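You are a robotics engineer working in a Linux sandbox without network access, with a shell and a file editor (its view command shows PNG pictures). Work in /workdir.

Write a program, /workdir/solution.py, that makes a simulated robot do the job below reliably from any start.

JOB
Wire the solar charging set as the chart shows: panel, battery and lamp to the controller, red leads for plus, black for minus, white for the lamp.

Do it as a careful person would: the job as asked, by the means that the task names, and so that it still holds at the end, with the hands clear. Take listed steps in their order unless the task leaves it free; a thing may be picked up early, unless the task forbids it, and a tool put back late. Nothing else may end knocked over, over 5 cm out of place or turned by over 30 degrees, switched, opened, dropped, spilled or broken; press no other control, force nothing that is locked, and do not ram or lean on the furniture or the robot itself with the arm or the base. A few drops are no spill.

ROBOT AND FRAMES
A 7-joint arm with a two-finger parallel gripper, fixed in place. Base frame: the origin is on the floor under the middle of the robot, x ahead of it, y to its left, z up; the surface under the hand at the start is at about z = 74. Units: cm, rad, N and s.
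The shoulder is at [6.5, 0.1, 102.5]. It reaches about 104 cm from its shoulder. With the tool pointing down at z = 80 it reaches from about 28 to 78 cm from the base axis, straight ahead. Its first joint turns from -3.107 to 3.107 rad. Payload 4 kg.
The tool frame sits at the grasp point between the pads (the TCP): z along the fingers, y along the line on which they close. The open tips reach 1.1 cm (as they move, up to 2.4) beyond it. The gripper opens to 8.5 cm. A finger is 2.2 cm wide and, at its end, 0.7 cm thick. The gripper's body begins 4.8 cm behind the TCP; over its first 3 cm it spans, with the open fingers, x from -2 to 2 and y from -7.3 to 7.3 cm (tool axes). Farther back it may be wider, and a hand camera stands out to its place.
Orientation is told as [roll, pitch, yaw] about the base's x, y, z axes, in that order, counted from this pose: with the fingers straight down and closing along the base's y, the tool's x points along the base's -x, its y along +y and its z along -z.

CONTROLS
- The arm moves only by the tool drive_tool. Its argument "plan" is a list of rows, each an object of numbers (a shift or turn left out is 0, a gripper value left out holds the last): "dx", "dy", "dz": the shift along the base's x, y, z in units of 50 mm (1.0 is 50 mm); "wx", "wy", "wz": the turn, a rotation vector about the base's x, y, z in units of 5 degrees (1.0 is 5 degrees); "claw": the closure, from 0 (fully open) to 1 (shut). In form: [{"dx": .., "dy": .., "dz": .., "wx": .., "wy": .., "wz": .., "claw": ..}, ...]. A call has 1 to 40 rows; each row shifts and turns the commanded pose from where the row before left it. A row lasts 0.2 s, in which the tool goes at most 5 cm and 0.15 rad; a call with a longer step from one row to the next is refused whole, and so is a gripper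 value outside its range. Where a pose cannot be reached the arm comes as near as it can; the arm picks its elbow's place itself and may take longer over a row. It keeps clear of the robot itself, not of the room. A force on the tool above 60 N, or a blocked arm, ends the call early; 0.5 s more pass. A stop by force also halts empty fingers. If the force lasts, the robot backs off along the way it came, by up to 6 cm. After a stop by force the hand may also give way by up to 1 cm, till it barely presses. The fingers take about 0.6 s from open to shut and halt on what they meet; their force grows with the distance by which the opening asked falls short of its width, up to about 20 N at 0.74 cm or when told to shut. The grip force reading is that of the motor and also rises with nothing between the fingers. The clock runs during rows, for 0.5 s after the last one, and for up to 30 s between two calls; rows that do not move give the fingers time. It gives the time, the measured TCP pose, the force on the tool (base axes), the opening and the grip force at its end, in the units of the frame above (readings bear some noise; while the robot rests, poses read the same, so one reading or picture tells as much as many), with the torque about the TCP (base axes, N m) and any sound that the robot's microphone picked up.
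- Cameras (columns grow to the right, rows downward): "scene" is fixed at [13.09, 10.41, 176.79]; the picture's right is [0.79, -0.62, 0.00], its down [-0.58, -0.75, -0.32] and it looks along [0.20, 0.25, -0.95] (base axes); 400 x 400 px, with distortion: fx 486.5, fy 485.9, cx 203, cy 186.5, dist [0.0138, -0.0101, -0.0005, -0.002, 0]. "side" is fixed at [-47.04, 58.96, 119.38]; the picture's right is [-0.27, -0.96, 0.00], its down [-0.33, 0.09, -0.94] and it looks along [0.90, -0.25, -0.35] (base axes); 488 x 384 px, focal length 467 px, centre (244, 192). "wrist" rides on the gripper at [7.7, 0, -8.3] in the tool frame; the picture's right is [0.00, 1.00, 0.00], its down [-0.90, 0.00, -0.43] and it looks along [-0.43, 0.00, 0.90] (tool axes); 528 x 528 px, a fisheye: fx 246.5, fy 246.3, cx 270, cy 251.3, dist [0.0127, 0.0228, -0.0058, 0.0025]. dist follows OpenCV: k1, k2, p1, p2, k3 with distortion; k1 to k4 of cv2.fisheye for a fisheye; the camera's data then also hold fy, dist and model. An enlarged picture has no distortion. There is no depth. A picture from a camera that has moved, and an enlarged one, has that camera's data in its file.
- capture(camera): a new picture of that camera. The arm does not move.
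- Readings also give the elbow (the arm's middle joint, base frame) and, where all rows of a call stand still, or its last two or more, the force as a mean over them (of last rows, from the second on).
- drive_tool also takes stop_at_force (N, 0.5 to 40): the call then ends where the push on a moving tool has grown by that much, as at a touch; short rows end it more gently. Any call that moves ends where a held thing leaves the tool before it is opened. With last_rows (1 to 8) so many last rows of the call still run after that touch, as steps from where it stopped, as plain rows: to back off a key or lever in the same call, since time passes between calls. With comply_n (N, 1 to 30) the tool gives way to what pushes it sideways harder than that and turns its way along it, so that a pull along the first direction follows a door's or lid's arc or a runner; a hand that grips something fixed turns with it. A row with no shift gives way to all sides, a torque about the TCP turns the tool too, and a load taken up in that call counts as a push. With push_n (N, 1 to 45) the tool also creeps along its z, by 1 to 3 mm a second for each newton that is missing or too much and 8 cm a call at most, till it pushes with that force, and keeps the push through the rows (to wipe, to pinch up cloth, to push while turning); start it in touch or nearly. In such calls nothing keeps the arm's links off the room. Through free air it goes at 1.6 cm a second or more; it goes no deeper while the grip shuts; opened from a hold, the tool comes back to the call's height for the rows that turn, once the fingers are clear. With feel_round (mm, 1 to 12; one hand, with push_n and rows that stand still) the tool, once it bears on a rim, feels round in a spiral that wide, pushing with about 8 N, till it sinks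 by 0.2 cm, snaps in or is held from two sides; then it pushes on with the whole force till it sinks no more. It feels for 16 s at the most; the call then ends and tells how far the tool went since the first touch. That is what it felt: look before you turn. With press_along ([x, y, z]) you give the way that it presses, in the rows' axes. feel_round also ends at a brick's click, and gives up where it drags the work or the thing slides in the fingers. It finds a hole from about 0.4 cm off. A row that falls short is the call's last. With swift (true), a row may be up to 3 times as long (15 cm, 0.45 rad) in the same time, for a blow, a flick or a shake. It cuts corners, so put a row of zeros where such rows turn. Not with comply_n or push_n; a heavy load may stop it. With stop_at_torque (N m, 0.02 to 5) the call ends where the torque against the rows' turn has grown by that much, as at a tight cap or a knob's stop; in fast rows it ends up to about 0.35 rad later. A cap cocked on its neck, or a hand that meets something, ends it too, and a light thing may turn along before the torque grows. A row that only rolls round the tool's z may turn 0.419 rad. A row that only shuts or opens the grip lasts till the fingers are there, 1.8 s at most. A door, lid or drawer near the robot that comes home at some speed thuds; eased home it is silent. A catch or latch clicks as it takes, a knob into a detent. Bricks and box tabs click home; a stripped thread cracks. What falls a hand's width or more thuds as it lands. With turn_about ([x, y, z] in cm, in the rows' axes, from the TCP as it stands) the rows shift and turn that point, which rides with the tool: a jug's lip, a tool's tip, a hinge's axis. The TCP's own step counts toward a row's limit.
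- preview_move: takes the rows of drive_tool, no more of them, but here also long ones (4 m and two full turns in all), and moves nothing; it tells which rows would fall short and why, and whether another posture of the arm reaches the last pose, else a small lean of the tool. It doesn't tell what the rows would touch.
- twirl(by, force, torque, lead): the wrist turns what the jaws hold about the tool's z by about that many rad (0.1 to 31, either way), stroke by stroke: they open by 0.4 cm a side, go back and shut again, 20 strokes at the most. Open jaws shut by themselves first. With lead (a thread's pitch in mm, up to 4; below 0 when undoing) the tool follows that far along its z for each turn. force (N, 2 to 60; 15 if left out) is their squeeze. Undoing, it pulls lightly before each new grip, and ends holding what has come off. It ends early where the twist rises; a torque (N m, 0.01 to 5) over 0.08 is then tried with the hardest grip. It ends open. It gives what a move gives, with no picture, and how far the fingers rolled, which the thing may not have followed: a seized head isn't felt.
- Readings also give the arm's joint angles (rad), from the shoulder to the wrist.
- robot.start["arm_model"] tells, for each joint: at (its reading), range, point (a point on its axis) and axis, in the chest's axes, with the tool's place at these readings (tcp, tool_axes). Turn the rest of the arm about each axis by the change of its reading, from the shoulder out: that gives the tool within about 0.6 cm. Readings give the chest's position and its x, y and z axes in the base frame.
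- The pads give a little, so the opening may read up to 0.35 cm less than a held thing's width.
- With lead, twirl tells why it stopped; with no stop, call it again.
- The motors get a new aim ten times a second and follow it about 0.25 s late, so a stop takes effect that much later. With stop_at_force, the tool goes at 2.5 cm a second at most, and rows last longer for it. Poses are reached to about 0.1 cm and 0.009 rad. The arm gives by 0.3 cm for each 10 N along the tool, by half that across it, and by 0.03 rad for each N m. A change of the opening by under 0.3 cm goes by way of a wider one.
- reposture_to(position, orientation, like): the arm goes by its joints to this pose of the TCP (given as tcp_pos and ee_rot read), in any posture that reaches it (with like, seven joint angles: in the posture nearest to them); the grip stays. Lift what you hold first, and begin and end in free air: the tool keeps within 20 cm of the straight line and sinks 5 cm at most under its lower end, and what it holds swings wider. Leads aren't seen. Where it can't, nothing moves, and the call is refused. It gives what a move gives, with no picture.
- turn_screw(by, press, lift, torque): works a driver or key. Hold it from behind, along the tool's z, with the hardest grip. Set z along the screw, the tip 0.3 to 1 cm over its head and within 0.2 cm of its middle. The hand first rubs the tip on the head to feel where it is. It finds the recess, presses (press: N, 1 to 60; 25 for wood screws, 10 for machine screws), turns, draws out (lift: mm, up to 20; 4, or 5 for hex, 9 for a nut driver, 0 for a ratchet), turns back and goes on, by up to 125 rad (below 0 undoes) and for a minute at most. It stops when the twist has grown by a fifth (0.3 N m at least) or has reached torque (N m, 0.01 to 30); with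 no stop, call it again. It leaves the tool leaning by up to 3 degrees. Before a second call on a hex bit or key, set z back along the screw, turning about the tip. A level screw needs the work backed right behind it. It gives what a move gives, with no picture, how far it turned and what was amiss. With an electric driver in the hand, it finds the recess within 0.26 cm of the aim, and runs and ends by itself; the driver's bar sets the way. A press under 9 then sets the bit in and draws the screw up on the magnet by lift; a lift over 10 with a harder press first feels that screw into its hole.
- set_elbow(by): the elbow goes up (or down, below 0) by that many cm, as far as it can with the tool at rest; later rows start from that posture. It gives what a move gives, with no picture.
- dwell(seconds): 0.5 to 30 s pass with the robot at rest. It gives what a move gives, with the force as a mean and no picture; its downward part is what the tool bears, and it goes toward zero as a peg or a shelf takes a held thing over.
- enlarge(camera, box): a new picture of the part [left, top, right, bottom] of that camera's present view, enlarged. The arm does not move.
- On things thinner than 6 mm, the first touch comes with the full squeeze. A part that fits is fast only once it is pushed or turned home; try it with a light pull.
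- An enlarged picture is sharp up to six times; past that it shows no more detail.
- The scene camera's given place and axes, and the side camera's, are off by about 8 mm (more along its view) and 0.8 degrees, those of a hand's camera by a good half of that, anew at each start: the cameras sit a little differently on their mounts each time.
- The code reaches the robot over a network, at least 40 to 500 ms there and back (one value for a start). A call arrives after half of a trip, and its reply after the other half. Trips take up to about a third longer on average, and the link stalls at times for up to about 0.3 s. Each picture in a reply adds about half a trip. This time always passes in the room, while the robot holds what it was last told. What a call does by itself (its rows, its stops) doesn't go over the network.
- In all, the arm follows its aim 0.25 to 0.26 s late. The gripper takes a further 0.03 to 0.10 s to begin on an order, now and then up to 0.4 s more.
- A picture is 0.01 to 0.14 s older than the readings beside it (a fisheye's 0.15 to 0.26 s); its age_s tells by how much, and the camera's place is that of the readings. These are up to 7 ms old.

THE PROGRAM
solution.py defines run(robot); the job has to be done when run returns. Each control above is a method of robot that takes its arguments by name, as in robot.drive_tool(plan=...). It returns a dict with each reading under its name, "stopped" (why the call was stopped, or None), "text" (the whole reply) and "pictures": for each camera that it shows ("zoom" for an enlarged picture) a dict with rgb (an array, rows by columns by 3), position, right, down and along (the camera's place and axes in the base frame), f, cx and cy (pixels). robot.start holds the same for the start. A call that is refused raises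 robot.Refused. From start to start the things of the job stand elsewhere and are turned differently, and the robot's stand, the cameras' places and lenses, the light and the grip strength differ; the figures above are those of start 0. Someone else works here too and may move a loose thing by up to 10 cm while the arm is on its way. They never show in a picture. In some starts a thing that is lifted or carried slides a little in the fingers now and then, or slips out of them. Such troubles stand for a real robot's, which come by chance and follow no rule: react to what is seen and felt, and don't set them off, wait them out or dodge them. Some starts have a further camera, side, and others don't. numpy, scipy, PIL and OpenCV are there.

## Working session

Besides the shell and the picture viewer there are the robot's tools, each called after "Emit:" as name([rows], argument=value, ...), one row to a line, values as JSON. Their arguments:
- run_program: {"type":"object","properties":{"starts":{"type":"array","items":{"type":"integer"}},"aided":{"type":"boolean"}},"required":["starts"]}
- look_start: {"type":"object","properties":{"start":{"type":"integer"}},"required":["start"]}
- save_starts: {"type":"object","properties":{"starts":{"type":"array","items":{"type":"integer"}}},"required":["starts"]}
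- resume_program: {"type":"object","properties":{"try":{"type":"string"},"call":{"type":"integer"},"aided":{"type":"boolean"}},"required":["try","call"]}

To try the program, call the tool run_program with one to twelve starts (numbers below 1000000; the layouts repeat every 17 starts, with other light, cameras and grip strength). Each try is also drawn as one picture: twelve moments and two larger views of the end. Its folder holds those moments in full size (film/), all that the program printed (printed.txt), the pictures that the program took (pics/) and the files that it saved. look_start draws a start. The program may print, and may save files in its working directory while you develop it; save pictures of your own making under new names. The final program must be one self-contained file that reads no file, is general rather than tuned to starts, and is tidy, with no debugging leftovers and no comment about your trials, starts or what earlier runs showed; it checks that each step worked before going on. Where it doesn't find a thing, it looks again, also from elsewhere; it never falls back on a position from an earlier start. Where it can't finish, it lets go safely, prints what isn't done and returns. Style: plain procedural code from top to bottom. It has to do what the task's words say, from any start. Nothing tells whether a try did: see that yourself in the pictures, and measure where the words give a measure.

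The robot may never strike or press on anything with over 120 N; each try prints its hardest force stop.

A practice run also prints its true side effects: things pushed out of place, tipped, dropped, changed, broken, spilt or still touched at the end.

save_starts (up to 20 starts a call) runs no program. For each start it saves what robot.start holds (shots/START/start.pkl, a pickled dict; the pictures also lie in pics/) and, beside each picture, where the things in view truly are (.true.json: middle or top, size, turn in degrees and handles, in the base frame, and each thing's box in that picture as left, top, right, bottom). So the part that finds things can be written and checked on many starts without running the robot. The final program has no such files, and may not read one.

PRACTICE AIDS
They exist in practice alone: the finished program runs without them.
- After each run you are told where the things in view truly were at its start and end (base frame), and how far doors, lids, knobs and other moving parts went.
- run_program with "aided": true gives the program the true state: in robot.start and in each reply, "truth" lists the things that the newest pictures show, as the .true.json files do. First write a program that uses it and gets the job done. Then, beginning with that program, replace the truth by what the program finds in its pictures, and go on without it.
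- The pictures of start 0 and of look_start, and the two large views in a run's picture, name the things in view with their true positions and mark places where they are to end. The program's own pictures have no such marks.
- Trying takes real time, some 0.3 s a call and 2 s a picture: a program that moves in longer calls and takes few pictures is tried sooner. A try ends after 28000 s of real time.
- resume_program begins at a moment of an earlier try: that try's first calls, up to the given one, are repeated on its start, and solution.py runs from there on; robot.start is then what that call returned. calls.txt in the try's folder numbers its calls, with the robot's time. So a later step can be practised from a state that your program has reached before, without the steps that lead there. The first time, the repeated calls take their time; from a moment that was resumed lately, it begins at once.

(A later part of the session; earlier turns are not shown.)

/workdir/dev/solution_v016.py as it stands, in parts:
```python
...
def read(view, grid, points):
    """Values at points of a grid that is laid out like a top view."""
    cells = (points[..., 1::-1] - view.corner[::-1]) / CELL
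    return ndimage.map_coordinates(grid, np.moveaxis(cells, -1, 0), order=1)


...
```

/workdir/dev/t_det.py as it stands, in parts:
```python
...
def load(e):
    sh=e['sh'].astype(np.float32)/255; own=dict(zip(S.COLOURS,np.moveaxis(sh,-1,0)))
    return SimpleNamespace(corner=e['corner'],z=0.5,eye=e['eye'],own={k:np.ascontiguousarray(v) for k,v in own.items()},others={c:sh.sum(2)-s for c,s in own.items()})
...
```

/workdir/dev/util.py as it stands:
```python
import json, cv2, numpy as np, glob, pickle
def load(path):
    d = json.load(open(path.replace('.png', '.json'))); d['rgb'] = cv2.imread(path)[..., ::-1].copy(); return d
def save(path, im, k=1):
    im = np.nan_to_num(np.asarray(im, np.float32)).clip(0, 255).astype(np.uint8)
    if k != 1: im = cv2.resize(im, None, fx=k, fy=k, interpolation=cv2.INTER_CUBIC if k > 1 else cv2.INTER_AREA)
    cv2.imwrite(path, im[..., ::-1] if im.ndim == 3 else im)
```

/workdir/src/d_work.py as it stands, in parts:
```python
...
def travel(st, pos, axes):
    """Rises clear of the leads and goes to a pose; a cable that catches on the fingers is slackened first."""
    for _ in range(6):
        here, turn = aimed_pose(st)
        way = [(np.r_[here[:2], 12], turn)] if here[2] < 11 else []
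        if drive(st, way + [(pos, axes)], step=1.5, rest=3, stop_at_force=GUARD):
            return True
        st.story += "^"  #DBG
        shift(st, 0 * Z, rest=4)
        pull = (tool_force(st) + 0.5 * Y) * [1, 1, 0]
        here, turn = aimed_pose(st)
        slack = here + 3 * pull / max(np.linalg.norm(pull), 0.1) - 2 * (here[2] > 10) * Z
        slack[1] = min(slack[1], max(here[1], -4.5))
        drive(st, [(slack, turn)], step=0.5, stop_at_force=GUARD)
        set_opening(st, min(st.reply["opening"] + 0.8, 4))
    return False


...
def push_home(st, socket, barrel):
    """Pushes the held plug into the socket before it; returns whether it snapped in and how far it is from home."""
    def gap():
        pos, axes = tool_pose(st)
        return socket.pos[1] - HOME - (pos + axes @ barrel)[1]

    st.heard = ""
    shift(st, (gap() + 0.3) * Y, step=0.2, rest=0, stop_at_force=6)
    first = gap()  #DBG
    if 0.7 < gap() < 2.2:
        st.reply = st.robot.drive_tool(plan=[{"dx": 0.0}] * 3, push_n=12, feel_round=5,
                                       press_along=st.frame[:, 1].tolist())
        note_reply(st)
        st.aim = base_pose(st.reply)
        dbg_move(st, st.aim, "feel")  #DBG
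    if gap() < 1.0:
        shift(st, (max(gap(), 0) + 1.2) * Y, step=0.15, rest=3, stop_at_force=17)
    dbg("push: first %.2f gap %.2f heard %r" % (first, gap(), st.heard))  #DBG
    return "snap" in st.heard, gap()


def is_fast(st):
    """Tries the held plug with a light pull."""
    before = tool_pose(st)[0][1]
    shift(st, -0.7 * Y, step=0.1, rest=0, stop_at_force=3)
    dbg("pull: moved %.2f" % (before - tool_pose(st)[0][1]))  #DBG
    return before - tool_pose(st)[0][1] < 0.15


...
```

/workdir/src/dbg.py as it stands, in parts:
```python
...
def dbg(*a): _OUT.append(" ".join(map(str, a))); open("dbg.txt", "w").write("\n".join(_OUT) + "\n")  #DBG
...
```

```bash
cd /workdir && sed -n 425,480p src/d_work.py; cat dev/t_over.py dev/t_plan.py dev/rec.py; ls runs | tail -14; for d in runs/019*; do echo $d; grep -v "^ *$" $d/printed.txt | head -5 | cut -c1-700; done
```

```text
    misses = clearings = 0
    for _ in range(60):
        view = overview(st, misses)
        if view is None or misses > 10:
            return False
        sockets = next((step for step in steps if not all(socket.filled for socket in step)), None)
        if sockets is None:
            proud = inspect(st, st.sockets)
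            if not proud and all(socket.filled for socket in st.sockets):
                return True
            for socket, gap in proud:
                press_again(st, socket, gap)
            misses += 3
            continue
        move = clearing_move(st, view, sockets) if clearings < 5 else None
        clearings += move is not None
        move = move or plugging_move(st, view, sockets)
        st.story += "" if move else " -"  #DBG
        misses = 0 if move and make_move(st, view, move) else misses + 1
    return False


def withdraw(st):
    """Lets go and takes the hand clear of the set."""
    set_opening(st, BARREL + 1.2)
    pos, axes = aimed_pose(st)
    travel(st, np.r_[pos[0], min(pos[1], -10), max(pos[2], 25)], axes)


def run(robot):
    pos, axes = base_pose(robot.start)
    st = SimpleNamespace(robot=robot, reply=robot.start, aim=(pos, axes), origin=pos, frame=axes,
                         cam_error=np.zeros(6), heard="", failures=[], table=0.2)
    st.truths, st.story = [], ""  #DBG
    st.lens = camera(st, robot.start["pictures"]["wrist"])
    row = find_row(st)
    if not row or not survey(st, row):
        print("Not done: the sockets were not found, so nothing is wired.")
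        return
    dbg_keep("state", state={k: v for k, v in vars(st).items() if k not in ("robot", "truths")})  #DBG
    import atexit; atexit.register(dbg_dump)  #DBG
    try:
        done = wire(st)
    except robot.Refused as refusal:
        print("The robot refused a call:", refusal)
        done = False
    withdraw(st)
    print(st.story); dbg_dump()  #DBG
    missing = [name for name, numbers in CHART if not all(st.sockets[number].filled for number in numbers)]
    if done:
        print("Done: panel, battery and lamp are wired to the controller.")
    elif missing:
        print("Not done: not wired to the controller: " + ", ".join(missing) + ".")
    else:
        print("Not done: not every plug could be seen to be home.")
from rec import *
S = module()
def top(st, e, cell, x0=-32, x1=40, y1=-35, z=0.5):
    xs, ys = np.arange(x0,x1,cell), np.arange(3,y1,-cell)
    G = np.stack(np.broadcast_arrays(xs[None,:], ys[:,None], z),-1)
    im, best = 0, -1
    for p in e['pics']:
        cam = S.camera(st,p,st.cam_error); A=S.sample(cam,G)
        l=(G-cam.pos)/np.linalg.norm(G-cam.pos,axis=-1,keepdims=True)
        c=np.isfinite(A[...,:1])*(l@cam.axes[:,2:])
        im=np.where(c>best,A,im); best=np.maximum(best,c)
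    return np.nan_to_num(im).clip(0,255).astype(np.uint8)
def tops(run, cell=0.12, kind='over', **k):
    st, L = record(run)
    ims=[]
    for e in L:
        if e['kind']==kind:
            im=top(st,e,cell,**k)
            cv2.putText(im,'%d t=%d'%(len(ims),e['time']),(3,im.shape[0]-5),0,0.5,(255,255,0),1)
            ims.append(im)
    return ims
def grid(ims,cols):
    ims=list(ims)+[ims[0]*0]*(-len(ims)%cols)
    return np.vstack([np.hstack(ims[i:i+cols]) for i in range(0,len(ims),cols)])
if __name__=='__main__':
    # run cell cols x0 x1 idx...
    ims=tops(sys.argv[1], cell=float(sys.argv[2]), x0=float(sys.argv[4]), x1=float(sys.argv[5]))
    idx=[int(v) for v in sys.argv[6:]] or range(len(ims))
    print(len(ims))
    save('/workdir/view/a.png',grid([ims[i] for i in idx],int(sys.argv[3])))
# offline: plan on recorded overviews
from rec import *
import time
S=module(('a_base','b_set','c_leads','d_work'))
S.dbg=lambda *a: print('   ',' '.join(map(str,a))[:210])
run=sys.argv[1]; st,L=record(run); st.story=''; st.failures=[]; st.truths=[None]*3
O=[e for e in L if e['kind']=='over']
S.travel=lambda *a: True; S.reachable=lambda *a: True; S.inspect=lambda st,s: s and print('doubt',[round(x.pos[0]) for x in s])
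for i in map(int,sys.argv[2:]):
    e=O[i]; t=time.time()
    for s,f in zip(st.sockets,e['filled']): s.filled=f
    it=iter(e['pics']); S.close_picture=lambda *a: next(it)
    view=S.overview(st,0); t1=time.time()
    sockets=next([st.sockets[n] for n in ns] for _,ns in S.CHART if not all(st.sockets[n].filled for n in ns))
    move=S.clearing_move(st,view,sockets) or S.plugging_move(st,view,sockets); t2=time.time()
    if move:
        move.plug.cable=S.trace_cable(view,move.plug,20); S.choose_grip(st,view,move.plug,move)
    print(i,'avoid' if move and move.avoid else '', '%.1f %.1f %.1f'%(t1-t,t2-t1,time.time()-t2))
import sys, pickle, glob, numpy as np, cv2
from types import SimpleNamespace
sys.path.insert(0,'/workdir'); sys.path.insert(0,'/workdir/dev')
from util import *
def module(files=('a_base','b_set')):
    import types
    m = types.ModuleType('sol')
    src = ''.join(open(f'/workdir/src/{f}.py').read() for f in files)
    m.dbg = lambda *a: None; m.dbg_keep = lambda *a, **k: None
    exec(compile(src, 'sol', 'exec'), m.__dict__)
    return m
def record(run):
    L = pickle.load(open(f'/workdir/runs/{run}/log.pkl','rb'))
    st = SimpleNamespace(**[e for e in L if e['kind']=='state'][0]['state'])
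    return st, L
def true_plugs(st, truth):
    out = []
    for t in truth or []:
        if t['name'].endswith('plug'):
            p = (np.array(t['centre'])-st.origin)@st.frame
            yaw = np.radians(t['yaw']) - np.arctan2(st.frame[1,0], st.frame[0,0])
            out.append((t['name'].split()[0], p, yaw, t['tilt']))
    return out
017_start6
017_start8
019_start102
019_start103
019_start105
019_start106
019_start108
019_start109
019_start110
019_start113
019_start114
019_start117
019_start125
019_start127
runs/019_start102
 r-20! r-20 r-8 b-16 b-4 wp wpx wp wph wp b20 b4 r0! r0 r16 w8 w29
Done: panel, battery and lamp are wired to the controller.
runs/019_start103
 b-4 b-16 r-8 r-20 wph wp b20 b4 r0 r16 w29 w8
Done: panel, battery and lamp are wired to the controller.
runs/019_start105
 b-4 r-20 b-16 r-8 wp wp b20 b3 r16 r~ch r0 w8 w29
Done: panel, battery and lamp are wired to the controller.
runs/019_start106
 b-16 b-4 r-8 r~c r-20 wp wp b20 b3 r0 r16 w8 w29
Done: panel, battery and lamp are wired to the controller.
runs/019_start108
 b-16 b-4 r-8 r-20 wp b20 b4 r0 r16 w8 w29
Done: panel, battery and lamp are wired to the controller.
runs/019_start109
 wph r-20 r-8 b-4 - b~c b-16 wph wph b20 b4 r16! r16 r0 w8 w29
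Done: panel, battery and lamp are wired to the controller.
runs/019_start110
 b-4 r-20 r-8 b-16 wph wp b~ch b20 b3 r0 r~cx r~cx r~cx r~cx r~chs r~chs r16! r16! r16! r~c r~ch r~ r~ r16 w29 w~c w~ch w8
Done: panel, battery and lamp are wired to the controller.
runs/019_start113
^^^^^^
Not done: not wired to the controller: panel, battery, lamp.
runs/019_start114
 b-17 b-5 r-8 r-20 wph wp b19 b~ch b3 r~ r-1 r16 w29 w~ch w7
Done: panel, battery and lamp are wired to the controller.
runs/019_start117
 r-20 b-4 b~c r-8 b~c b-16 wp wph b3 b20 r16 r~ r0 w8 w~c w29
Done: panel, battery and lamp are wired to the controller.
runs/019_start125
 b-17 b-5 r-9! r-9 r-21 wp b19 b2 r-1! r-1 r15 w6 w28! w~c w28! w28
Done: panel, battery and lamp are wired to the controller.
runs/019_start127
 b-4 r-20 r-8 b-16 wp wp wp b~ch b20 b3 r0 r~cx r~cx r~cx r~cx r~cx r~chs r~cx r~chs r~chs r~chs r~ wph r~ r~ r~ r~h r~ r~ r~ r~ r~h r~ r~ r~ r~h r~h r~ r~ r~h r~ r~ r~ r~ r~ r~ r~ r~ r~ r~ r~ r~ r~h r~ r~ r~ r16 w8 w29
Done: panel, battery and lamp are wired to the controller.
```

```bash
cd /workdir/dev && python3 t_over.py 019_start127 0.16 3 -30 40 0 4 7 8 9 10 11 17 21
```

```text
60
```

View /workdir/view/a.png

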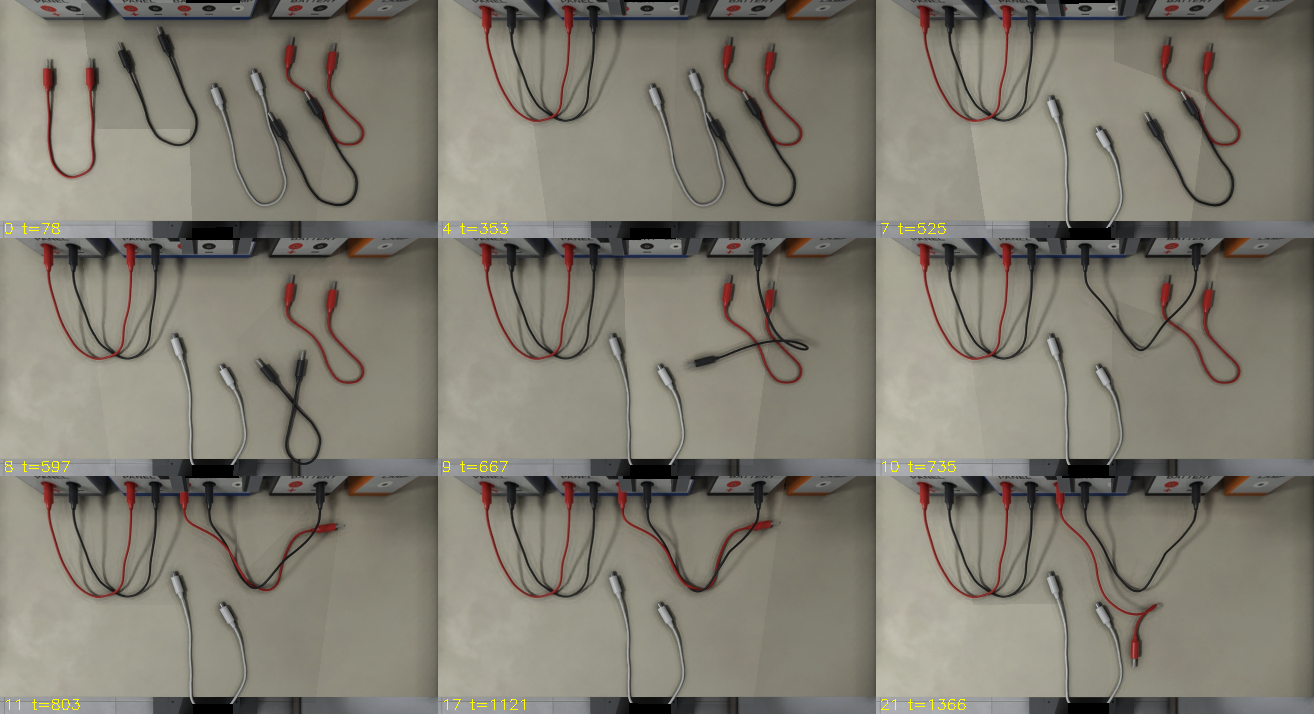

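```bash
cd /workdir && grep -E "^moves|^grip" runs/019_start127/dbg.txt | sed -n 12,24p | cut -c1-330; echo; grep -E "^moves|^grip" runs/019_start127/dbg.txt | sed -n 40,50p | cut -c1-250; cd dev; python3 t_over.py 019_start127 0.16 4 -10 40 18 19 20 22 24 26 30 40 50 54 55 56
```

```text
moves ['20.2 red [16.3 -5.6 -0.1] f1.43 >0', '29.8 red [23.  -6.6 -0.1] f1.45 >16', '14.5 black [ 14.4 -17.5   0.5] f1.43 >3', '10.9 black [ 20.2 -14.    0.5] f1.36 >20']
grip [ 20.09 -14.02   0.54] f1.29 cost 3.5/4.6 behind 9.7 lean 0.0 w 1.6 at [ 25.2 -22.3   0.6] to [ 16.2 -27.3  -0.2]
moves ['20.1 red [16.2 -5.5 -0.1] f1.44 >0', '29.7 red [23.  -6.6 -0.1] f1.44 >16', '14.6 black [ 12.9 -18.6   0.7] f1.44 >3', '12.5 black [ 18.  -17.8  -0.2] f1.42 >20']
grip [ 17.87 -17.8   -0.17] f1.36 cost 0.0/0.0 behind 0.2 lean 0.3 w 2.4 at [ 17.8 -18.   -0.2] to None
moves ['20.1 red [16.2 -5.5 -0.1] f1.43 >0', '46.9 red [23.  -6.6 -0.1] f1.32 >16', '0.0 black [ 12.4 -16.7   1.8] f1.36 >3']
grip [ 12.39 -16.7    1.85] f1.33 cost 0.0/0.0 behind 0.2 lean 0.3 w 2.4 at [ 12.6 -16.6   1.8] to None
moves ['20.1 red [16.2 -5.5 -0.1] f1.43 >0', '30.1 red [23.  -6.6 -0.1] f1.44 >16']
grip [16.13 -5.64 -0.13] f1.37 cost 0.0/0.0 behind 0.2 lean 0.3 w 2.4 at [16.1 -5.9 -0.1] to None
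moves ['20.0 red [22.2 -5.3 -1.4] f1.33 >16']
grip [21.95 -5.26 -1.41] f1.31 cost 4.0/5.4 behind 12.7 lean 0.0 w 1.6 at [ 14.5 -13.7  -0.4] to [ 12.5 -16.7  -0.4]
moves ['20.0 red [22.2 -5.3 -1.4] f1.32 >16']
grip [21.95 -5.26 -1.41] f1.31 cost 4.8/7.6 behind 13.7 lean 0.0 w 1.1 at [ 13.7 -14.4  -0.7] to [  8.7 -18.4  -0.7]
moves ['20.0 red [22.2 -5.3 -1.4] f1.34 >16']

moves ['8.0 red [ 11.3 -24.8   3.1] f1.34 >16']
grip [ 11.27 -24.64   3.11] f1.34 cost 2.2/2.8 behind 0.0 lean 0.0 w 1.9 at [ 11.3 -24.6  -0. ] to [ 12.3 -21.6   1.7]
grip [  6.51 -17.68   0.32] f1.18 cost 1.7/2.7 behind -0.8 lean 0.0 w 2.4 at [  6.3 -16.9   0.3] to [ 15.3 -18.9   1. ]
moves ['6.3 red [ 13.6 -20.8  -2.1] f1.44 >16']
grip [ 13.45 -20.74  -2.09] f1.41 cost 1.6/2.2 behind 0.0 lean 0.0 w 2.4 at [ 13.4 -20.7   1. ] to [ 11.4 -18.7  -1.7]
moves ['6.1 red [ 12.8 -19.7  -2.9] f1.35 >16']
grip [ 12.71 -19.64  -2.93] f1.27 cost 1.5/2.1 behind 0.0 lean 0.0 w 2.4 at [ 12.7 -19.6   0.2] to [ 10.7 -21.6  -1.7]
moves ['6.1 red [ 10.8 -21.5   2.6] f1.44 >16']
grip [ 10.81 -21.4    2.64] f1.42 cost 1.5/2.1 behind 0.0 lean 0.0 w 2.4 at [ 10.8 -21.4  -0.5] to [  7.8 -21.4  -1.7]
moves ['6.4 red [  8.6 -21.9   2.3] f1.41 >16']
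grip [  8.59 -21.9    2.34] f1.42 cost 1.5/2.3 behind 0.0 lean 0.0 w 2.4 at [  8.6 -21.9  -0.8] to [ 12.6 -18.9   1.7]
60
```

View /workdir/view/a.png

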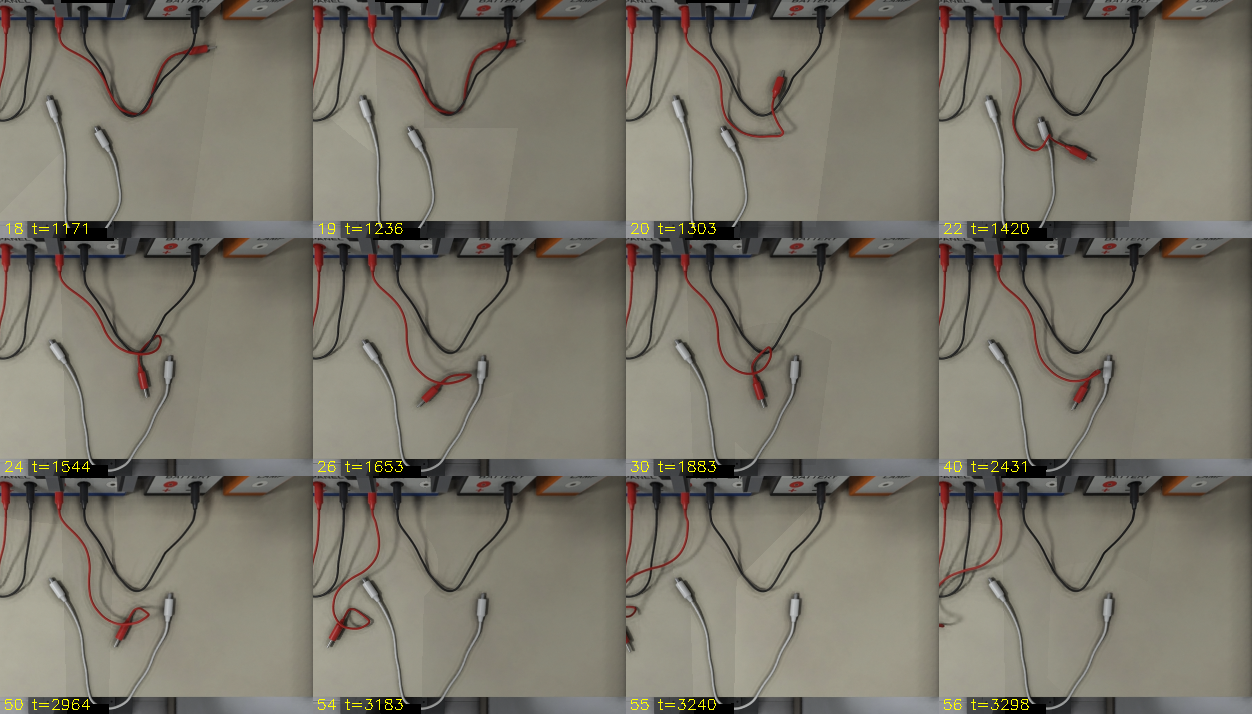

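```bash
cd /workdir && python3 - <<'E'
import pickle,glob,re,numpy as np
s=pickle.load(open(sorted(glob.glob('shots/*/start.pkl'))[0],'rb'))
print(s['arm_model']['range'])
for f in sorted(glob.glob('runs/019*/dbg.txt')):
    rows=[]
    for l in open(f):
        m=re.match(r'\s+t=(\d+) \[(.*?)\] yaw (-?\d+).*\[([-\d., ]+)\]$',l)
        if m and 'reposture' not in l:
            p=[float(v) for v in m.group(2).split()]; j=[float(v) for v in m.group(4).split(',')]
            if p[2]<10 and len(j)==7: rows.append(p+[np.radians(int(m.group(3)))]+j)
    if not rows: continue
    a=np.array(rows); c=a[:,10]+a[:,3]; d=a[:,10]-a[:,3]
    print(f[9:17],'yaw',a[:,3].min().round(1),a[:,3].max().round(1),'j7',a[:,10].min(),a[:,10].max(),'j7+yaw',c.min().round(1),c.max().round(1),'j5',a[:,8].min(),a[:,8].max(),'j2',a[:,5].min(),a[:,5].max(),'j3',a[:,6].min(),a[:,6].max(),'j6',a[:,9].min(),a[:,9].max())
E
for s in 110 125 102 109; do echo == $s; grep -E "^push|^pull|^take|LOST" runs/019_start$s/dbg.txt | tr '\n' ';' | sed 's/take: opening/T/g; s/push: first/P/g; s/pull: moved/L/g; s/heard //g' | cut -c1-1500; echo; done
```

```text
[[-3.05433, 3.05433], [-2.19911, 2.19911], [-3.05433, 3.05433], [0.03491, 2.53073], [-3.05433, 3.05433], [-2.04204, 2.04204], [-3.05433, 3.05433]]
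start102 yaw -1.3 0.5 j7 -0.4 1.9 j7+yaw -1.7 2.4 j5 1.5 2.1 j2 0.8 1.3 j3 1.0 1.6 j6 -1.2 -0.8
start103 yaw -1.5 1.8 j7 -0.5 2.6 j7+yaw -2.0 4.4 j5 1.7 2.6 j2 0.7 1.2 j3 0.4 1.3 j6 -1.2 -0.5
start105 yaw -1.2 1.0 j7 0.2 2.2 j7+yaw -0.9 3.2 j5 1.5 2.5 j2 0.6 1.2 j3 0.6 1.4 j6 -1.1 -0.5
start106 yaw -1.7 0.9 j7 -0.7 1.4 j7+yaw -2.4 2.0 j5 1.7 2.3 j2 0.7 1.3 j3 0.7 1.4 j6 -1.4 -0.5
start108 yaw -1.3 0.9 j7 0.3 2.4 j7+yaw -0.9 3.1 j5 1.4 2.2 j2 0.5 1.0 j3 0.6 1.3 j6 -1.0 -0.5
start109 yaw -0.9 0.8 j7 0.2 1.9 j7+yaw -0.4 2.7 j5 1.8 2.3 j2 0.7 1.2 j3 0.6 1.2 j6 -1.2 -0.5
start110 yaw -0.7 1.9 j7 0.3 3.0 j7+yaw -0.4 4.9 j5 1.2 2.8 j2 0.4 1.0 j3 0.3 1.3 j6 -1.0 -0.2
start114 yaw -1.9 1.9 j7 -0.6 2.8 j7+yaw -2.5 4.7 j5 1.7 2.7 j2 0.7 1.1 j3 0.4 1.4 j6 -1.3 -0.6
start117 yaw -1.4 1.2 j7 -0.2 2.1 j7+yaw -1.6 3.3 j5 1.5 2.2 j2 0.7 1.2 j3 0.7 1.4 j6 -1.3 -0.7
start125 yaw -1.3 0.9 j7 0.3 2.5 j7+yaw -1.0 3.1 j5 1.4 2.4 j2 0.4 1.0 j3 0.4 1.3 j6 -1.0 -0.3
start127 yaw -1.7 1.9 j7 -1.1 3.0 j7+yaw -2.8 4.9 j5 1.3 2.8 j2 0.4 1.0 j3 0.0 1.3 j6 -1.0 -0.2
== 110
T 1.23;P 0.47 gap -0.25 'heard: snap';L 0.00;T 1.23;P 0.49 gap -0.23 'heard: snap';L 0.01;T 1.19;P 1.36 gap -0.08 'heard: snap';L 0.01;T 1.20;P 0.56 gap -0.00 'heard: snap';L 0.01;T 1.26;T 1.23;T 0.24;T 1.23;P 0.53 gap -0.09 'heard: snap';L 0.00;T 1.20;P 0.93 gap -0.06 'heard: snap';L 0.03;T 1.24;P 0.41 gap -0.17 'heard: snap';L 0.00;T 1.13;T 1.63;T 1.63;T 1.11;T 0.32;T 0.32;T 1.22;P 1.42 gap 0.86 '';T 1.19;P 0.78 gap 0.33 '';T 1.26;P 0.86 gap 0.23 '';T 0.20;T 0.23;T 1.22;T 1.23;T 1.19;P 1.35 gap 0.87 '';P -0.05 gap -0.48 '';P 0.48 gap 0.48 '';L 0.01;T 1.23;P 0.47 gap -0.09 'heard: snap';L 0.00;T 0.24;T 0.21;T 1.27;P 0.46 gap -0.21 'heard: snap';L 0.01;

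== 125
T 1.25;P 0.31 gap -0.16 'heard: snap';L 0.00;T 1.18;P 0.98 gap -0.08 'heard: snap';L 0.03;T 1.26;T 1.22;P 0.53 gap 0.02 'heard: snap';L 0.00;T 1.19;P 0.42 gap -0.10 'heard: snap';L 0.00;T 1.24;T 1.24;P 0.48 gap -0.01 'heard: snap';L 0.00;T 1.21;P 1.34 gap -0.04 'heard: snap';L 0.01;T 1.21;T 1.25;P 1.32 gap -0.06 'heard: snap';L 0.02;T 1.19;P 1.45 gap -0.15 'heard: snap';L 0.03;T 1.26;P 0.50 gap -0.05 'heard: snap';L 0.00;T 1.25;T 0.31;T 1.27;T 1.23;P 0.50 gap -0.06 'heard: snap';L 0.02;

== 102
T 1.23;T 1.25;P 0.33 gap -0.21 'heard: snap';L 0.01;T 1.19;P 0.35 gap -0.16 'heard: snap';L 0.01;T 1.27;P 0.30 gap -0.19 'heard: snap';L 0.01;T 1.18;P 0.23 gap -0.28 'heard: snap';L 0.00;T 1.23;T 1.85;T 1.25;T 1.22;T 1.24;T 1.23;P 0.50 gap -0.01 'heard: snap';L 0.01;T 1.19;P 0.46 gap -0.04 'heard: snap';L 0.01;T 1.26;T 1.23;P 0.37 gap -0.16 'heard: snap';L 0.00;T 1.19;P 1.21 gap -0.14 'heard: snap';L 0.01;T 1.21;P 0.43 gap -0.13 'heard: snap';L 0.00;T 1.20;P 0.63 gap -0.17 'heard: snap';L 0.01;

== 109
T 1.17;T 1.24;P 0.52 gap -0.02 'heard: snap';L 0.05;T 1.22;P 1.40 gap -0.03 'heard: snap';L 0.03;T 1.25;P 0.46 gap -0.03 'heard: snap';L 0.01;T 0.26;T 1.23;P 0.48 gap -0.02 'heard: snap';L 0.01;T 1.25;T 1.22;T 1.23;P 0.50 gap -0.05 'heard: snap';L 0.01;T 1.21;P 1.48 gap 0.07 'heard: snap';L 0.00;T 1.23;T 1.23;P 0.38 gap -0.13 'heard: snap';L 0.00;T 1.19;P 0.53 gap 0.03 'heard: snap';L 0.02;T 1.24;P 0.44 gap -0.11 'heard: snap';L 0.02;T 1.19;P 0.38 gap -0.12 'heard: snap';L 0.01;
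```

```bash
cd /workdir && n=$(grep -n "^grip" runs/019_start125/dbg.txt | tail -4 | head -1 | cut -d: -f1); sed -n "$n,\$p" runs/019_start125/dbg.txt | grep -vE "^preview|^inspect" | cut -c1-175 | sed 's/stop_at_force/saf/; s/ \[\] \[.*//' | grep -vE "err \[ *-?0\.[01][0-9]* +-?0\.[01][0-9]* +-?0\.[01][0-9]* *\] F.*\{'saf': (4.0|3)\} *$" | head -50; cd dev; python3 t_over.py 019_start125 0.12 4 0 38 12 13 14 15 16 17 
```

```text
grip [ 13.67 -19.68  -1.16] f1.44 cost 0.0/0.0 behind 0.2 lean 0.3 w 2.4 at [ 13.4 -19.8  -1.2] to None
  t=989 [ 13.71 -11.95  18.71] yaw -0 err [-0.02 -0.04 -0.03] F [-0.  -0.1  0.1] 2.4 {'claw': 0.7176470588235294} 
  t=1002 [ 12.97 -19.94   2.65] yaw -67 err [0.02 0.05 0.57] F [0.6 0.5 0.8] 2.4 {'saf': 3} stopped in row 6: FORCE a
  t=1004 [ 12.98 -19.96   2.82] yaw -67 err [ 0.01 -0.02  0.04] F [-0.1 -0.4  0.2] 2.4 {} 
touch 0.07
  t=1005 [ 12.98 -19.96   2.82] yaw -67 err [ 0.01 -0.02  0.04] F [0.1 0.2 0.2] 1.25 {'claw': 1.0} 
take: opening 1.25
  t=1012 [ 14.84 -13.64   8.12] yaw -0 err [-5.61 -3.66  0.  ] F [-0.6 -0.6 -0.2] 0.0 {'saf': 4.0} stopped in row 28: the held thing left the tool; the command
  t=1014 [ 14.83 -13.62   8.14] yaw -0 err [-0.01  0.02  0.02] F [0.3 0.2 0. ] 2.4 {'claw': 0.7176470588235294} 
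moves ['11.8 white [ 14.3 -11.9  -0.4] f1.48 >28']
  t=1042 [14.33 -4.24 18.94] yaw 0 err [ 0.04 -0.05  0.2 ] F [-0.1 -0.1 -0. ] 2.4 {'saf': 4.0} 
grip [ 14.25 -11.94  -0.42] f1.44 cost 2.9/3.5 behind 6.7 lean 0.0 w 1.6 at [ 11.1 -17.8  -0.7] to [ 14.1 -25.8  -0.2]
  t=1046 [14.33 -4.24 18.94] yaw 0 err [ 0.04 -0.05  0.2 ] F [ 0.1 -0.1 -0. ] 1.6 {'claw': 0.8117647058823529} 
  t=1057 [ 11.07 -17.78   7.73] yaw -39 err [ 0.13 -0.04  0.23] F [ 0.  -0.   0.2] 1.6 {'saf': 4.0} 
  t=1062 [ 11.  -17.8   2.5] yaw -39 err [-0.07 -0.02  0.62] F [ 0.2 -0.7  0.6] 1.6 {'saf': 3} stopped in row 6: FORCE a
  t=1064 [ 10.96 -17.72   2.62] yaw -39 err [-0.04  0.08 -0.01] F [-0.  -0.   0.1] 1.6 {} 
touch 0.12
  t=1065 [ 10.95 -17.73   2.61] yaw -39 err [-0.05  0.07 -0.02] F [ 0.1  0.2 -0.1] 0.31 {'claw': 1.0} 
take: opening 0.31
  t=1071 [ 14.21 -25.74   3.58] yaw -12 err [ 0.11  0.08 -0.  ] F [-0.2 -0.3 -0.4] 0.31 {'saf': 4.0} 
  t=1075 [ 14.19 -25.72   2.49] yaw -12 err [0.09 0.1  0.61] F [-0.7  0.3  0.1] 0.31 {'saf': 3} stopped in row 7: FORCE a
  t=1076 [ 14.17 -25.69   2.59] yaw -12 err [-0.02  0.03 -0.03] F [-0.3  0.4 -0.1] 0.31 {} 
touch 0.11
  t=1078 [ 14.17 -25.69   2.59] yaw -12 err [-0.02  0.03 -0.03] F [0.1 0.1 0. ] 1.57 {'claw': 0.8117647058823529} 
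moves ['0.0 white [ 16.3 -18.7  -0.5] f1.47 >28']
grip [ 16.15 -18.7   -0.45] f1.45 cost 0.0/0.0 behind 0.2 lean 0.3 w 2.4 at [ 16.  -18.9  -0.5] to None
  t=1113 [ 16.23 -11.02  18.91] yaw 0 err [-0.   -0.07  0.17] F [ 0.4 -0.2  0.1] 2.33 {'claw': 0.7176470588235294} 
  t=1125 [ 15.84 -19.27   3.66] yaw -26 err [-0.05  0.    0.08] F [ 0.7 -0.4 -0.6] 2.33 {'saf': 3} 
  t=1128 [ 15.89 -19.31   2.67] yaw -26 err [-0.   -0.04  0.59] F [-0.6 -0.1  0.9] 2.33 {'saf': 3} stopped in row 7: FORCE a
  t=1129 [ 15.89 -19.28   2.77] yaw -26 err [ 0.    0.03 -0.03] F [-0.1 -0.2  0. ] 2.33 {} 
touch 0.09
  t=1131 [ 15.89 -19.28   2.76] yaw -26 err [ 0.    0.03 -0.04] F [ 0.1 -0.1 -0.1] 1.27 {'claw': 1.0} 
take: opening 1.27
  t=1135 [ 16.07 -16.94   8.19] yaw -12 err [-7.34 -8.26  0.13] F [-0.1  0.  -0.4] 0.0 {'saf': 4.0} stopped in row 18: the held thing left the tool; the command
  t=1137 [ 16.06 -16.93   8.18] yaw -12 err [-0.01  0.01 -0.01] F [-0.2  0.2  0.3] 2.4 {'claw': 0.7176470588235294} 
moves ['0.0 white [ 17.1 -17.3  -0.4] f1.47 >28']
  t=1166 [17.06 -9.34 18.63] yaw 0 err [-0.03  0.25 -0.11] F [ 0.   0.3 -0.2] 2.4 {'saf': 4.0} 
grip [ 17.05 -17.32  -0.44] f1.46 cost 0.0/0.0 behind 0.2 lean 0.3 w 2.4 at [ 16.9 -17.5  -0.4] to None
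  t=1169 [17.06 -9.35 18.63] yaw 0 err [-0.   -0.01  0.  ] F [-0.1  0.1  0.2] 2.4 {'claw': 0.7176470588235294} 
  t=1184 [ 16.8  -17.98   2.66] yaw -25 err [-0.02 -0.12  0.58] F [-0.4  0.   0.2] 2.4 {'saf': 3} stopped in row 7: FORCE a
  t=1185 [ 16.8  -17.98   2.78] yaw -25 err [-0.    0.   -0.01] F [-0.2  0.2 -0.2] 2.4 {} 
touch 0.08
  t=1187 [ 16.8  -17.98   2.77] yaw -25 err [-0.    0.   -0.02] F [ 0.  -0.1  0.1] 1.23 {'claw': 1.0} 
take: opening 1.23
  t=1203 [27.88 -2.62  6.33] yaw -0 err [-0.04 -0.82 -0.01] F [-0.9  1.5  0.8] 1.23 {'saf': 6} stopped in row 10: FORCE 
  t=1207 [27.91 -2.02  6.24] yaw -0 err [ 0.03 -1.1  -0.09] F [ -4.9 -13.5   3.5] 1.23 {'saf': 17}  ['heard: snap'] [-0.5, 0.9, 0.6, 1.4, 2.3, -0.9, 1.3]
push: first 0.50 gap -0.06 heard 'heard: snap'
  t=1210 [27.9  -2.04  6.22] yaw -0 err [ 0.02 -0.42 -0.11] F [-2.1 -3.2  0.2] 1.23 {'saf': 3} 
pull: moved 0.02
  t=1212 [27.9  -2.04  6.23] yaw -0 err [ 0.02 -0.42 -0.1 ] F [-0.2  0.4  0.1] 2.4 {'claw': 0.7176470588235294} 
17Traceback (most recent call last):
  File "/workdir/dev/t_over.py", line 30, in <module>
    save('/workdir/view/a.png',grid([ims[i] for i in idx],int(sys.argv[3])))
                                     ~~~^^^
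IndexError: list index out of range
```

View /workdir/view/a.png

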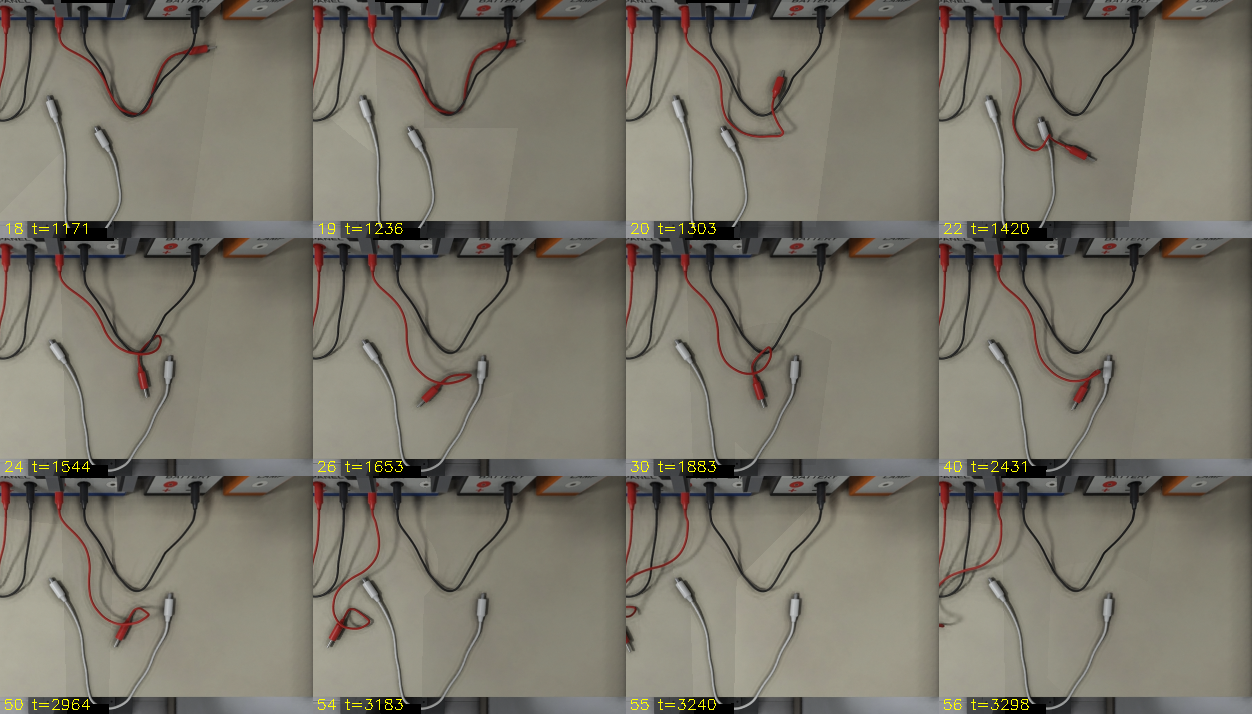

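```bash
cd /workdir && head -22 runs/019_start113/dbg.txt | cut -c1-260 | sed 's/stop_at_force/saf/'; grep -c refused runs/019*/dbg.txt | tr '\n' ' '; echo; grep -h refused runs/01[789]*/dbg.txt; cat runs/019_start113/calls.txt | head -24 | cut -c1-400
```

```text
  t=2 [12.92 39.52 30.31] yaw -130 err [0. 0. 0.] F [ 0.1  0.4 -0.4] 8.5 {'reposture': 1}  [] [1.4, 0.2, -0.0, 1.6, 0.0, 1.3, 1.0]
  t=5 [17.46 32.41 28.68] yaw -169 err [0. 0. 0.] F [ 0.3 -0.1 -0.2] 8.5 {'reposture': 1}  [] [1.2, 0.1, 0.0, 1.8, -0.0, 1.2, 0.5]
  t=7 [19.69 24.8  26.52] yaw 151 err [0. 0. 0.] F [ 0.7 -0.4  0.1] 8.5 {'reposture': 1}  [] [1.1, -0.0, 0.1, 2.0, 0.0, 1.1, 0.0]
  t=10 [37.44 35.92 34.47] yaw -176 err [0. 0. 0.] F [ 0.3 -0.1  0.5] 8.5 {'reposture': 1}  [] [1.1, 0.0, 0.0, 2.0, 0.7, 0.6, -0.0]
  t=12 [33.41 49.61 44.49] yaw -126 err [0. 0. 0.] F [-1.   0.   0.4] 8.5 {'reposture': 1}  [] [1.1, 0.0, 0.0, 2.0, 1.2, 0.0, 0.1]
  t=15 [16.39 50.96 40.95] yaw -80 err [0. 0. 0.] F [-0.7 -0.1  0. ] 8.5 {'reposture': 1}  [] [1.1, 0.0, -0.0, 2.0, 2.0, -0.6, 0.0]
  t=18 [ 7.87 33.32 30.19] yaw -41 err [0. 0. 0.] F [-0.4 -0.5  0.1] 8.5 {'reposture': 1}  [] [1.0, -0.0, -0.0, 2.0, 2.6, -1.1, 0.0]
  t=20 [16.34 35.67 27.62] yaw -43 err [0. 0. 0.] F [0.1 0.  0.4] 8.5 {'reposture': 1}  [] [1.3, 0.2, 0.5, 1.9, 2.6, -1.3, 0.2]
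  t=22 [24.18 36.36 27.32] yaw -43 err [0. 0. 0.] F [ 0.2  0.9 -0.2] 8.5 {'reposture': 1}  [] [1.7, 0.4, 1.1, 1.7, 2.5, -1.4, 0.4]
refused [ 2.11107374  0.62        1.8         1.6         2.45       -1.5         0.6       ]
  t=25 [24.95 37.18 34.94] yaw -34 err [-0.13  0.04 -0.06] F [-0.2 -0.3 -0.1] 8.5 {}  [] [2.0, 0.1, 1.0, 1.7, 3.1, -1.2, -0.0]
  t=26 [  3.54 -17.53  33.97] yaw 10 err [ 0.62 -6.33 12.54] F [-0.6 -0.   0.7] 8.5 {}  [] [2.0, 0.1, 1.0, 1.7, 3.0, -1.1, -0.0]
row [([-19.8, 0.0, 4.1], 'red'), ([-16.2, 0.0, 4.1], 'black'), ([-7.7, 0.0, 4.2], 'red'), ([-4.1, 0.0, 4.2], 'black'), ([0.1, 0.0, 4.2], 'red'), ([3.7, 0.0, 4.2], 'black'), ([7.9, 0.0, 4.2], 'white'), ([16.3, 0.0, 4.2], 'red'), ([19.9, 0.0, 4.2], 'black'), ([2
  t=28 [  3.5  -16.32  33.98] yaw 10 err [ -1.13 -10.92  20.4 ] F [-0.1 -0.1  0.7] 8.5 {}  [] [2.0, 0.1, 1.0, 1.7, 3.0, -1.1, -0.0]
  t=29 [  3.5  -16.32  33.98] yaw 10 err [ 14.1  -11.75  20.15] F [ 0.2  0.4 -0.3] 8.5 {}  [] [2.0, 0.1, 1.0, 1.7, 3.0, -1.1, -0.0]
  t=30 [  3.5  -16.32  33.98] yaw 10 err [ 12.25 -14.    16.33] F [-0.4 -0.5  0.5] 8.5 {}  [] [2.0, 0.1, 1.0, 1.7, 3.0, -1.1, -0.0]
  t=31 [  3.5  -16.32  33.98] yaw 10 err [-12.07 -13.93  16.33] F [ 0.1  0.6 -0.2] 8.5 {}  [] [2.0, 0.1, 1.0, 1.7, 3.0, -1.1, -0.0]
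  t=33 [  6.33 -14.49  30.76] yaw 5 err [-13.76  -9.88  16.93] F [ 0.1  0.5 -0.5] 8.5 {}  [] [1.7, 0.1, 0.8, 1.8, 3.0, -1.0, -0.0]
survey 30 rms 0.032920309042906194 err [-0.4465 -0.1459 -0.2394 -0.0065 -0.0105 -0.0138] -2.182436554732552 301.8021313383
origin [247.87 264.81  75.11] -110.4151216858829 
 [[  299.85   299.93 -1553.17 -1434.3  -1084.33 -1447.45   278.43   281.78   283.22   286.85]
 [ -131.4   -131.35  -164.25    45.47   227.61   587.86  -117.85  -110.37  -107.18   -98.54]
runs/019_start102/dbg.txt:1 runs/019_start103/dbg.txt:0 runs/019_start105/dbg.txt:0 runs/019_start106/dbg.txt:0 runs/019_start108/dbg.txt:0 runs/019_start109/dbg.txt:0 runs/019_start110/dbg.txt:0 runs/019_start113/dbg.txt:1 runs/019_start114/dbg.txt:1 runs/019_start117/dbg.txt:1 runs/019_start125/dbg.txt:0 runs/019_start127/dbg.txt:0 
refused [ 2.01693916  0.62        1.8         1.6         2.45       -1.5         0.6       ]
refused [ 2.11107374  0.62        1.8         1.6         2.45       -1.5         0.6       ]
refused [ 1.9511434  0.62       1.8        1.6        2.45      -1.5        0.6      ]
refused [ 1.93233018  0.62        1.8         1.6         2.45       -1.5         0.6       ]
1 2.5 s reposture_to
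2 4.8 s reposture_to
3 7.1 s reposture_to
4 9.7 s reposture_to
5 12.2 s reposture_to
6 15.0 s reposture_to
7 17.6 s reposture_to
8 19.7 s reposture_to
9 22.0 s reposture_to
10 25.1 s drive_tool
11 25.2 s capture
12 26.1 s drive_tool
13 26.1 s enlarge
14 27.9 s drive_tool
15 27.9 s enlarge
16 29.0 s drive_tool
17 29.1 s enlarge
18 30.2 s drive_tool
19 30.3 s enlarge
20 31.4 s drive_tool
21 31.5 s enlarge
22 32.8 s drive_tool
23 32.8 s enlarge
24 48.1 s drive_tool
```

```bash
cd /workdir && grep -n "elbow" src/z_flip.py dev/solution_v016.py dev/solution_v012.py | cut -c1-220; python3 - <<'E'
import pickle,glob,re,numpy as np
for f in sorted(glob.glob('runs/019*/dbg.txt')):
    rows=[];seen=False; ov=[]
    L=open(f).read().split('\n')
    for i,l in enumerate(L):
        m=re.match(r'\s+t=(\d+) \[(.*?)\] yaw (-?\d+) err \[(.*?)\].*\[([-\d., ]+)\]$',l)
        if m and 'reposture' not in l:
            j=[float(v) for v in m.group(5).split(',')]; e=np.linalg.norm([float(v) for v in m.group(4).split()])
            if len(j)==7:
                if not seen: rows.append(j+[e])
                elif 'stopped' not in l: ov.append(j+[e])
        if l.startswith('origin'): seen=True
    a=np.array(rows); b=np.array(ov) if ov else a
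    print(f[14:17],'first',a[0,:7],'survey j2',a[:,1].min(),'j3',a[:,2].min(),'j5',a[:,4].max(),'j6',a[:,5].max(),'err %.1f'%a[:,7].max(),'| work j2',b[:,1].min(),'j3',b[:,2].min(),'j5',b[:,4].max(),'j6',b[:,5].max(),'err %.1f'%b[:,7].max(), 'nrepost', sum('reposture' in l for l in L))
E
```

```text
src/z_flip.py:49:        dbg((x, y, z, yaw, lean), "w %.1f" % np.hypot(w[0] - 6, w[1]), np.round(st.reply["joint angles"], 2), "el", st.reply["elbow"], "err %.1f" % np.linalg.norm(tool_pose(st)[0] - [x, y, z]), st.reply[
src/z_flip.py:50:    def elbow(by):
src/z_flip.py:51:        st.reply = robot.set_elbow(by=by)
src/z_flip.py:52:        dbg("elbow", by, "t=%.1f" % st.reply["time_s"], np.round(st.reply["joint angles"], 2), st.reply["elbow"], st.reply["text"][:150].replace("\n", "|"))
src/z_flip.py:55:        elbow(-10)
src/z_flip.py:57:        elbow(-10)
src/z_flip.py:60:        elbow(-10)
102 first [ 2.2  0.7  2.1  1.7  2.4 -1.6  0.8] survey j2 0.7 j3 1.3 j5 2.4 j6 -1.1 err 0.3 | work j2 0.7 j3 1.0 j5 2.5 j6 -0.8 err 0.3 nrepost 9
103 first [ 1.9  0.6  1.7  1.6  2.4 -1.4  0.6] survey j2 0.6 j3 1.2 j5 2.4 j6 -1.0 err 0.2 | work j2 0.7 j3 0.4 j5 2.6 j6 -0.5 err 0.3 nrepost 11
105 first [ 2.   0.6  2.1  1.8  2.4 -1.5  0.8] survey j2 0.6 j3 1.1 j5 2.4 j6 -1.0 err 0.3 | work j2 0.6 j3 0.6 j5 2.7 j6 -0.5 err 0.3 nrepost 11
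106 first [ 1.9  0.6  1.7  1.6  2.4 -1.4  0.6] survey j2 0.6 j3 1.2 j5 2.4 j6 -1.0 err 0.4 | work j2 0.7 j3 0.7 j5 2.5 j6 -0.5 err 0.4 nrepost 11
108 first [ 1.2  0.5  2.   1.8  2.5 -1.4  0.7] survey j2 0.5 j3 0.9 j5 2.5 j6 -0.7 err 0.3 | work j2 0.5 j3 0.6 j5 2.8 j6 -0.5 err 1.1 nrepost 11
109 first [ 1.8  0.6  1.7  1.6  2.4 -1.4  0.6] survey j2 0.6 j3 1.1 j5 2.4 j6 -1.0 err 0.3 | work j2 0.7 j3 0.6 j5 2.6 j6 -0.5 err 0.4 nrepost 11
110 first [ 1.5  0.5  2.2  1.9  2.5 -1.4  0.8] survey j2 0.5 j3 1.0 j5 2.5 j6 -0.7 err 0.3 | work j2 0.4 j3 0.3 j5 2.9 j6 -0.2 err 0.9 nrepost 11
113 first [ 2.   0.1  1.   1.7  3.1 -1.2 -0. ] survey j2 0.1 j3 0.8 j5 3.1 j6 -1.0 err 27.3 | work j2 0.5 j3 0.7 j5 2.7 j6 -1.3 err 0.3 nrepost 9
114 first [ 2.   0.7  1.9  1.6  2.4 -1.5  0.7] survey j2 0.7 j3 1.2 j5 2.4 j6 -1.0 err 0.2 | work j2 0.7 j3 0.4 j5 2.7 j6 -0.6 err 0.4 nrepost 11
117 first [ 2.2  0.7  2.1  1.8  2.4 -1.5  0.8] survey j2 0.7 j3 1.3 j5 2.4 j6 -1.0 err 0.3 | work j2 0.6 j3 0.7 j5 2.6 j6 -0.7 err 0.4 nrepost 10
125 first [ 1.4  0.5  2.2  1.9  2.6 -1.4  0.8] survey j2 0.4 j3 0.9 j5 2.6 j6 -0.7 err 0.2 | work j2 0.4 j3 0.4 j5 2.9 j6 -0.3 err 1.1 nrepost 11
127 first [ 1.6  0.5  2.2  1.9  2.5 -1.4  0.8] survey j2 0.5 j3 1.0 j5 2.5 j6 -0.7 err 0.2 | work j2 0.3 j3 0.0 j5 3.0 j6 -0.2 err 1.0 nrepost 15
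```

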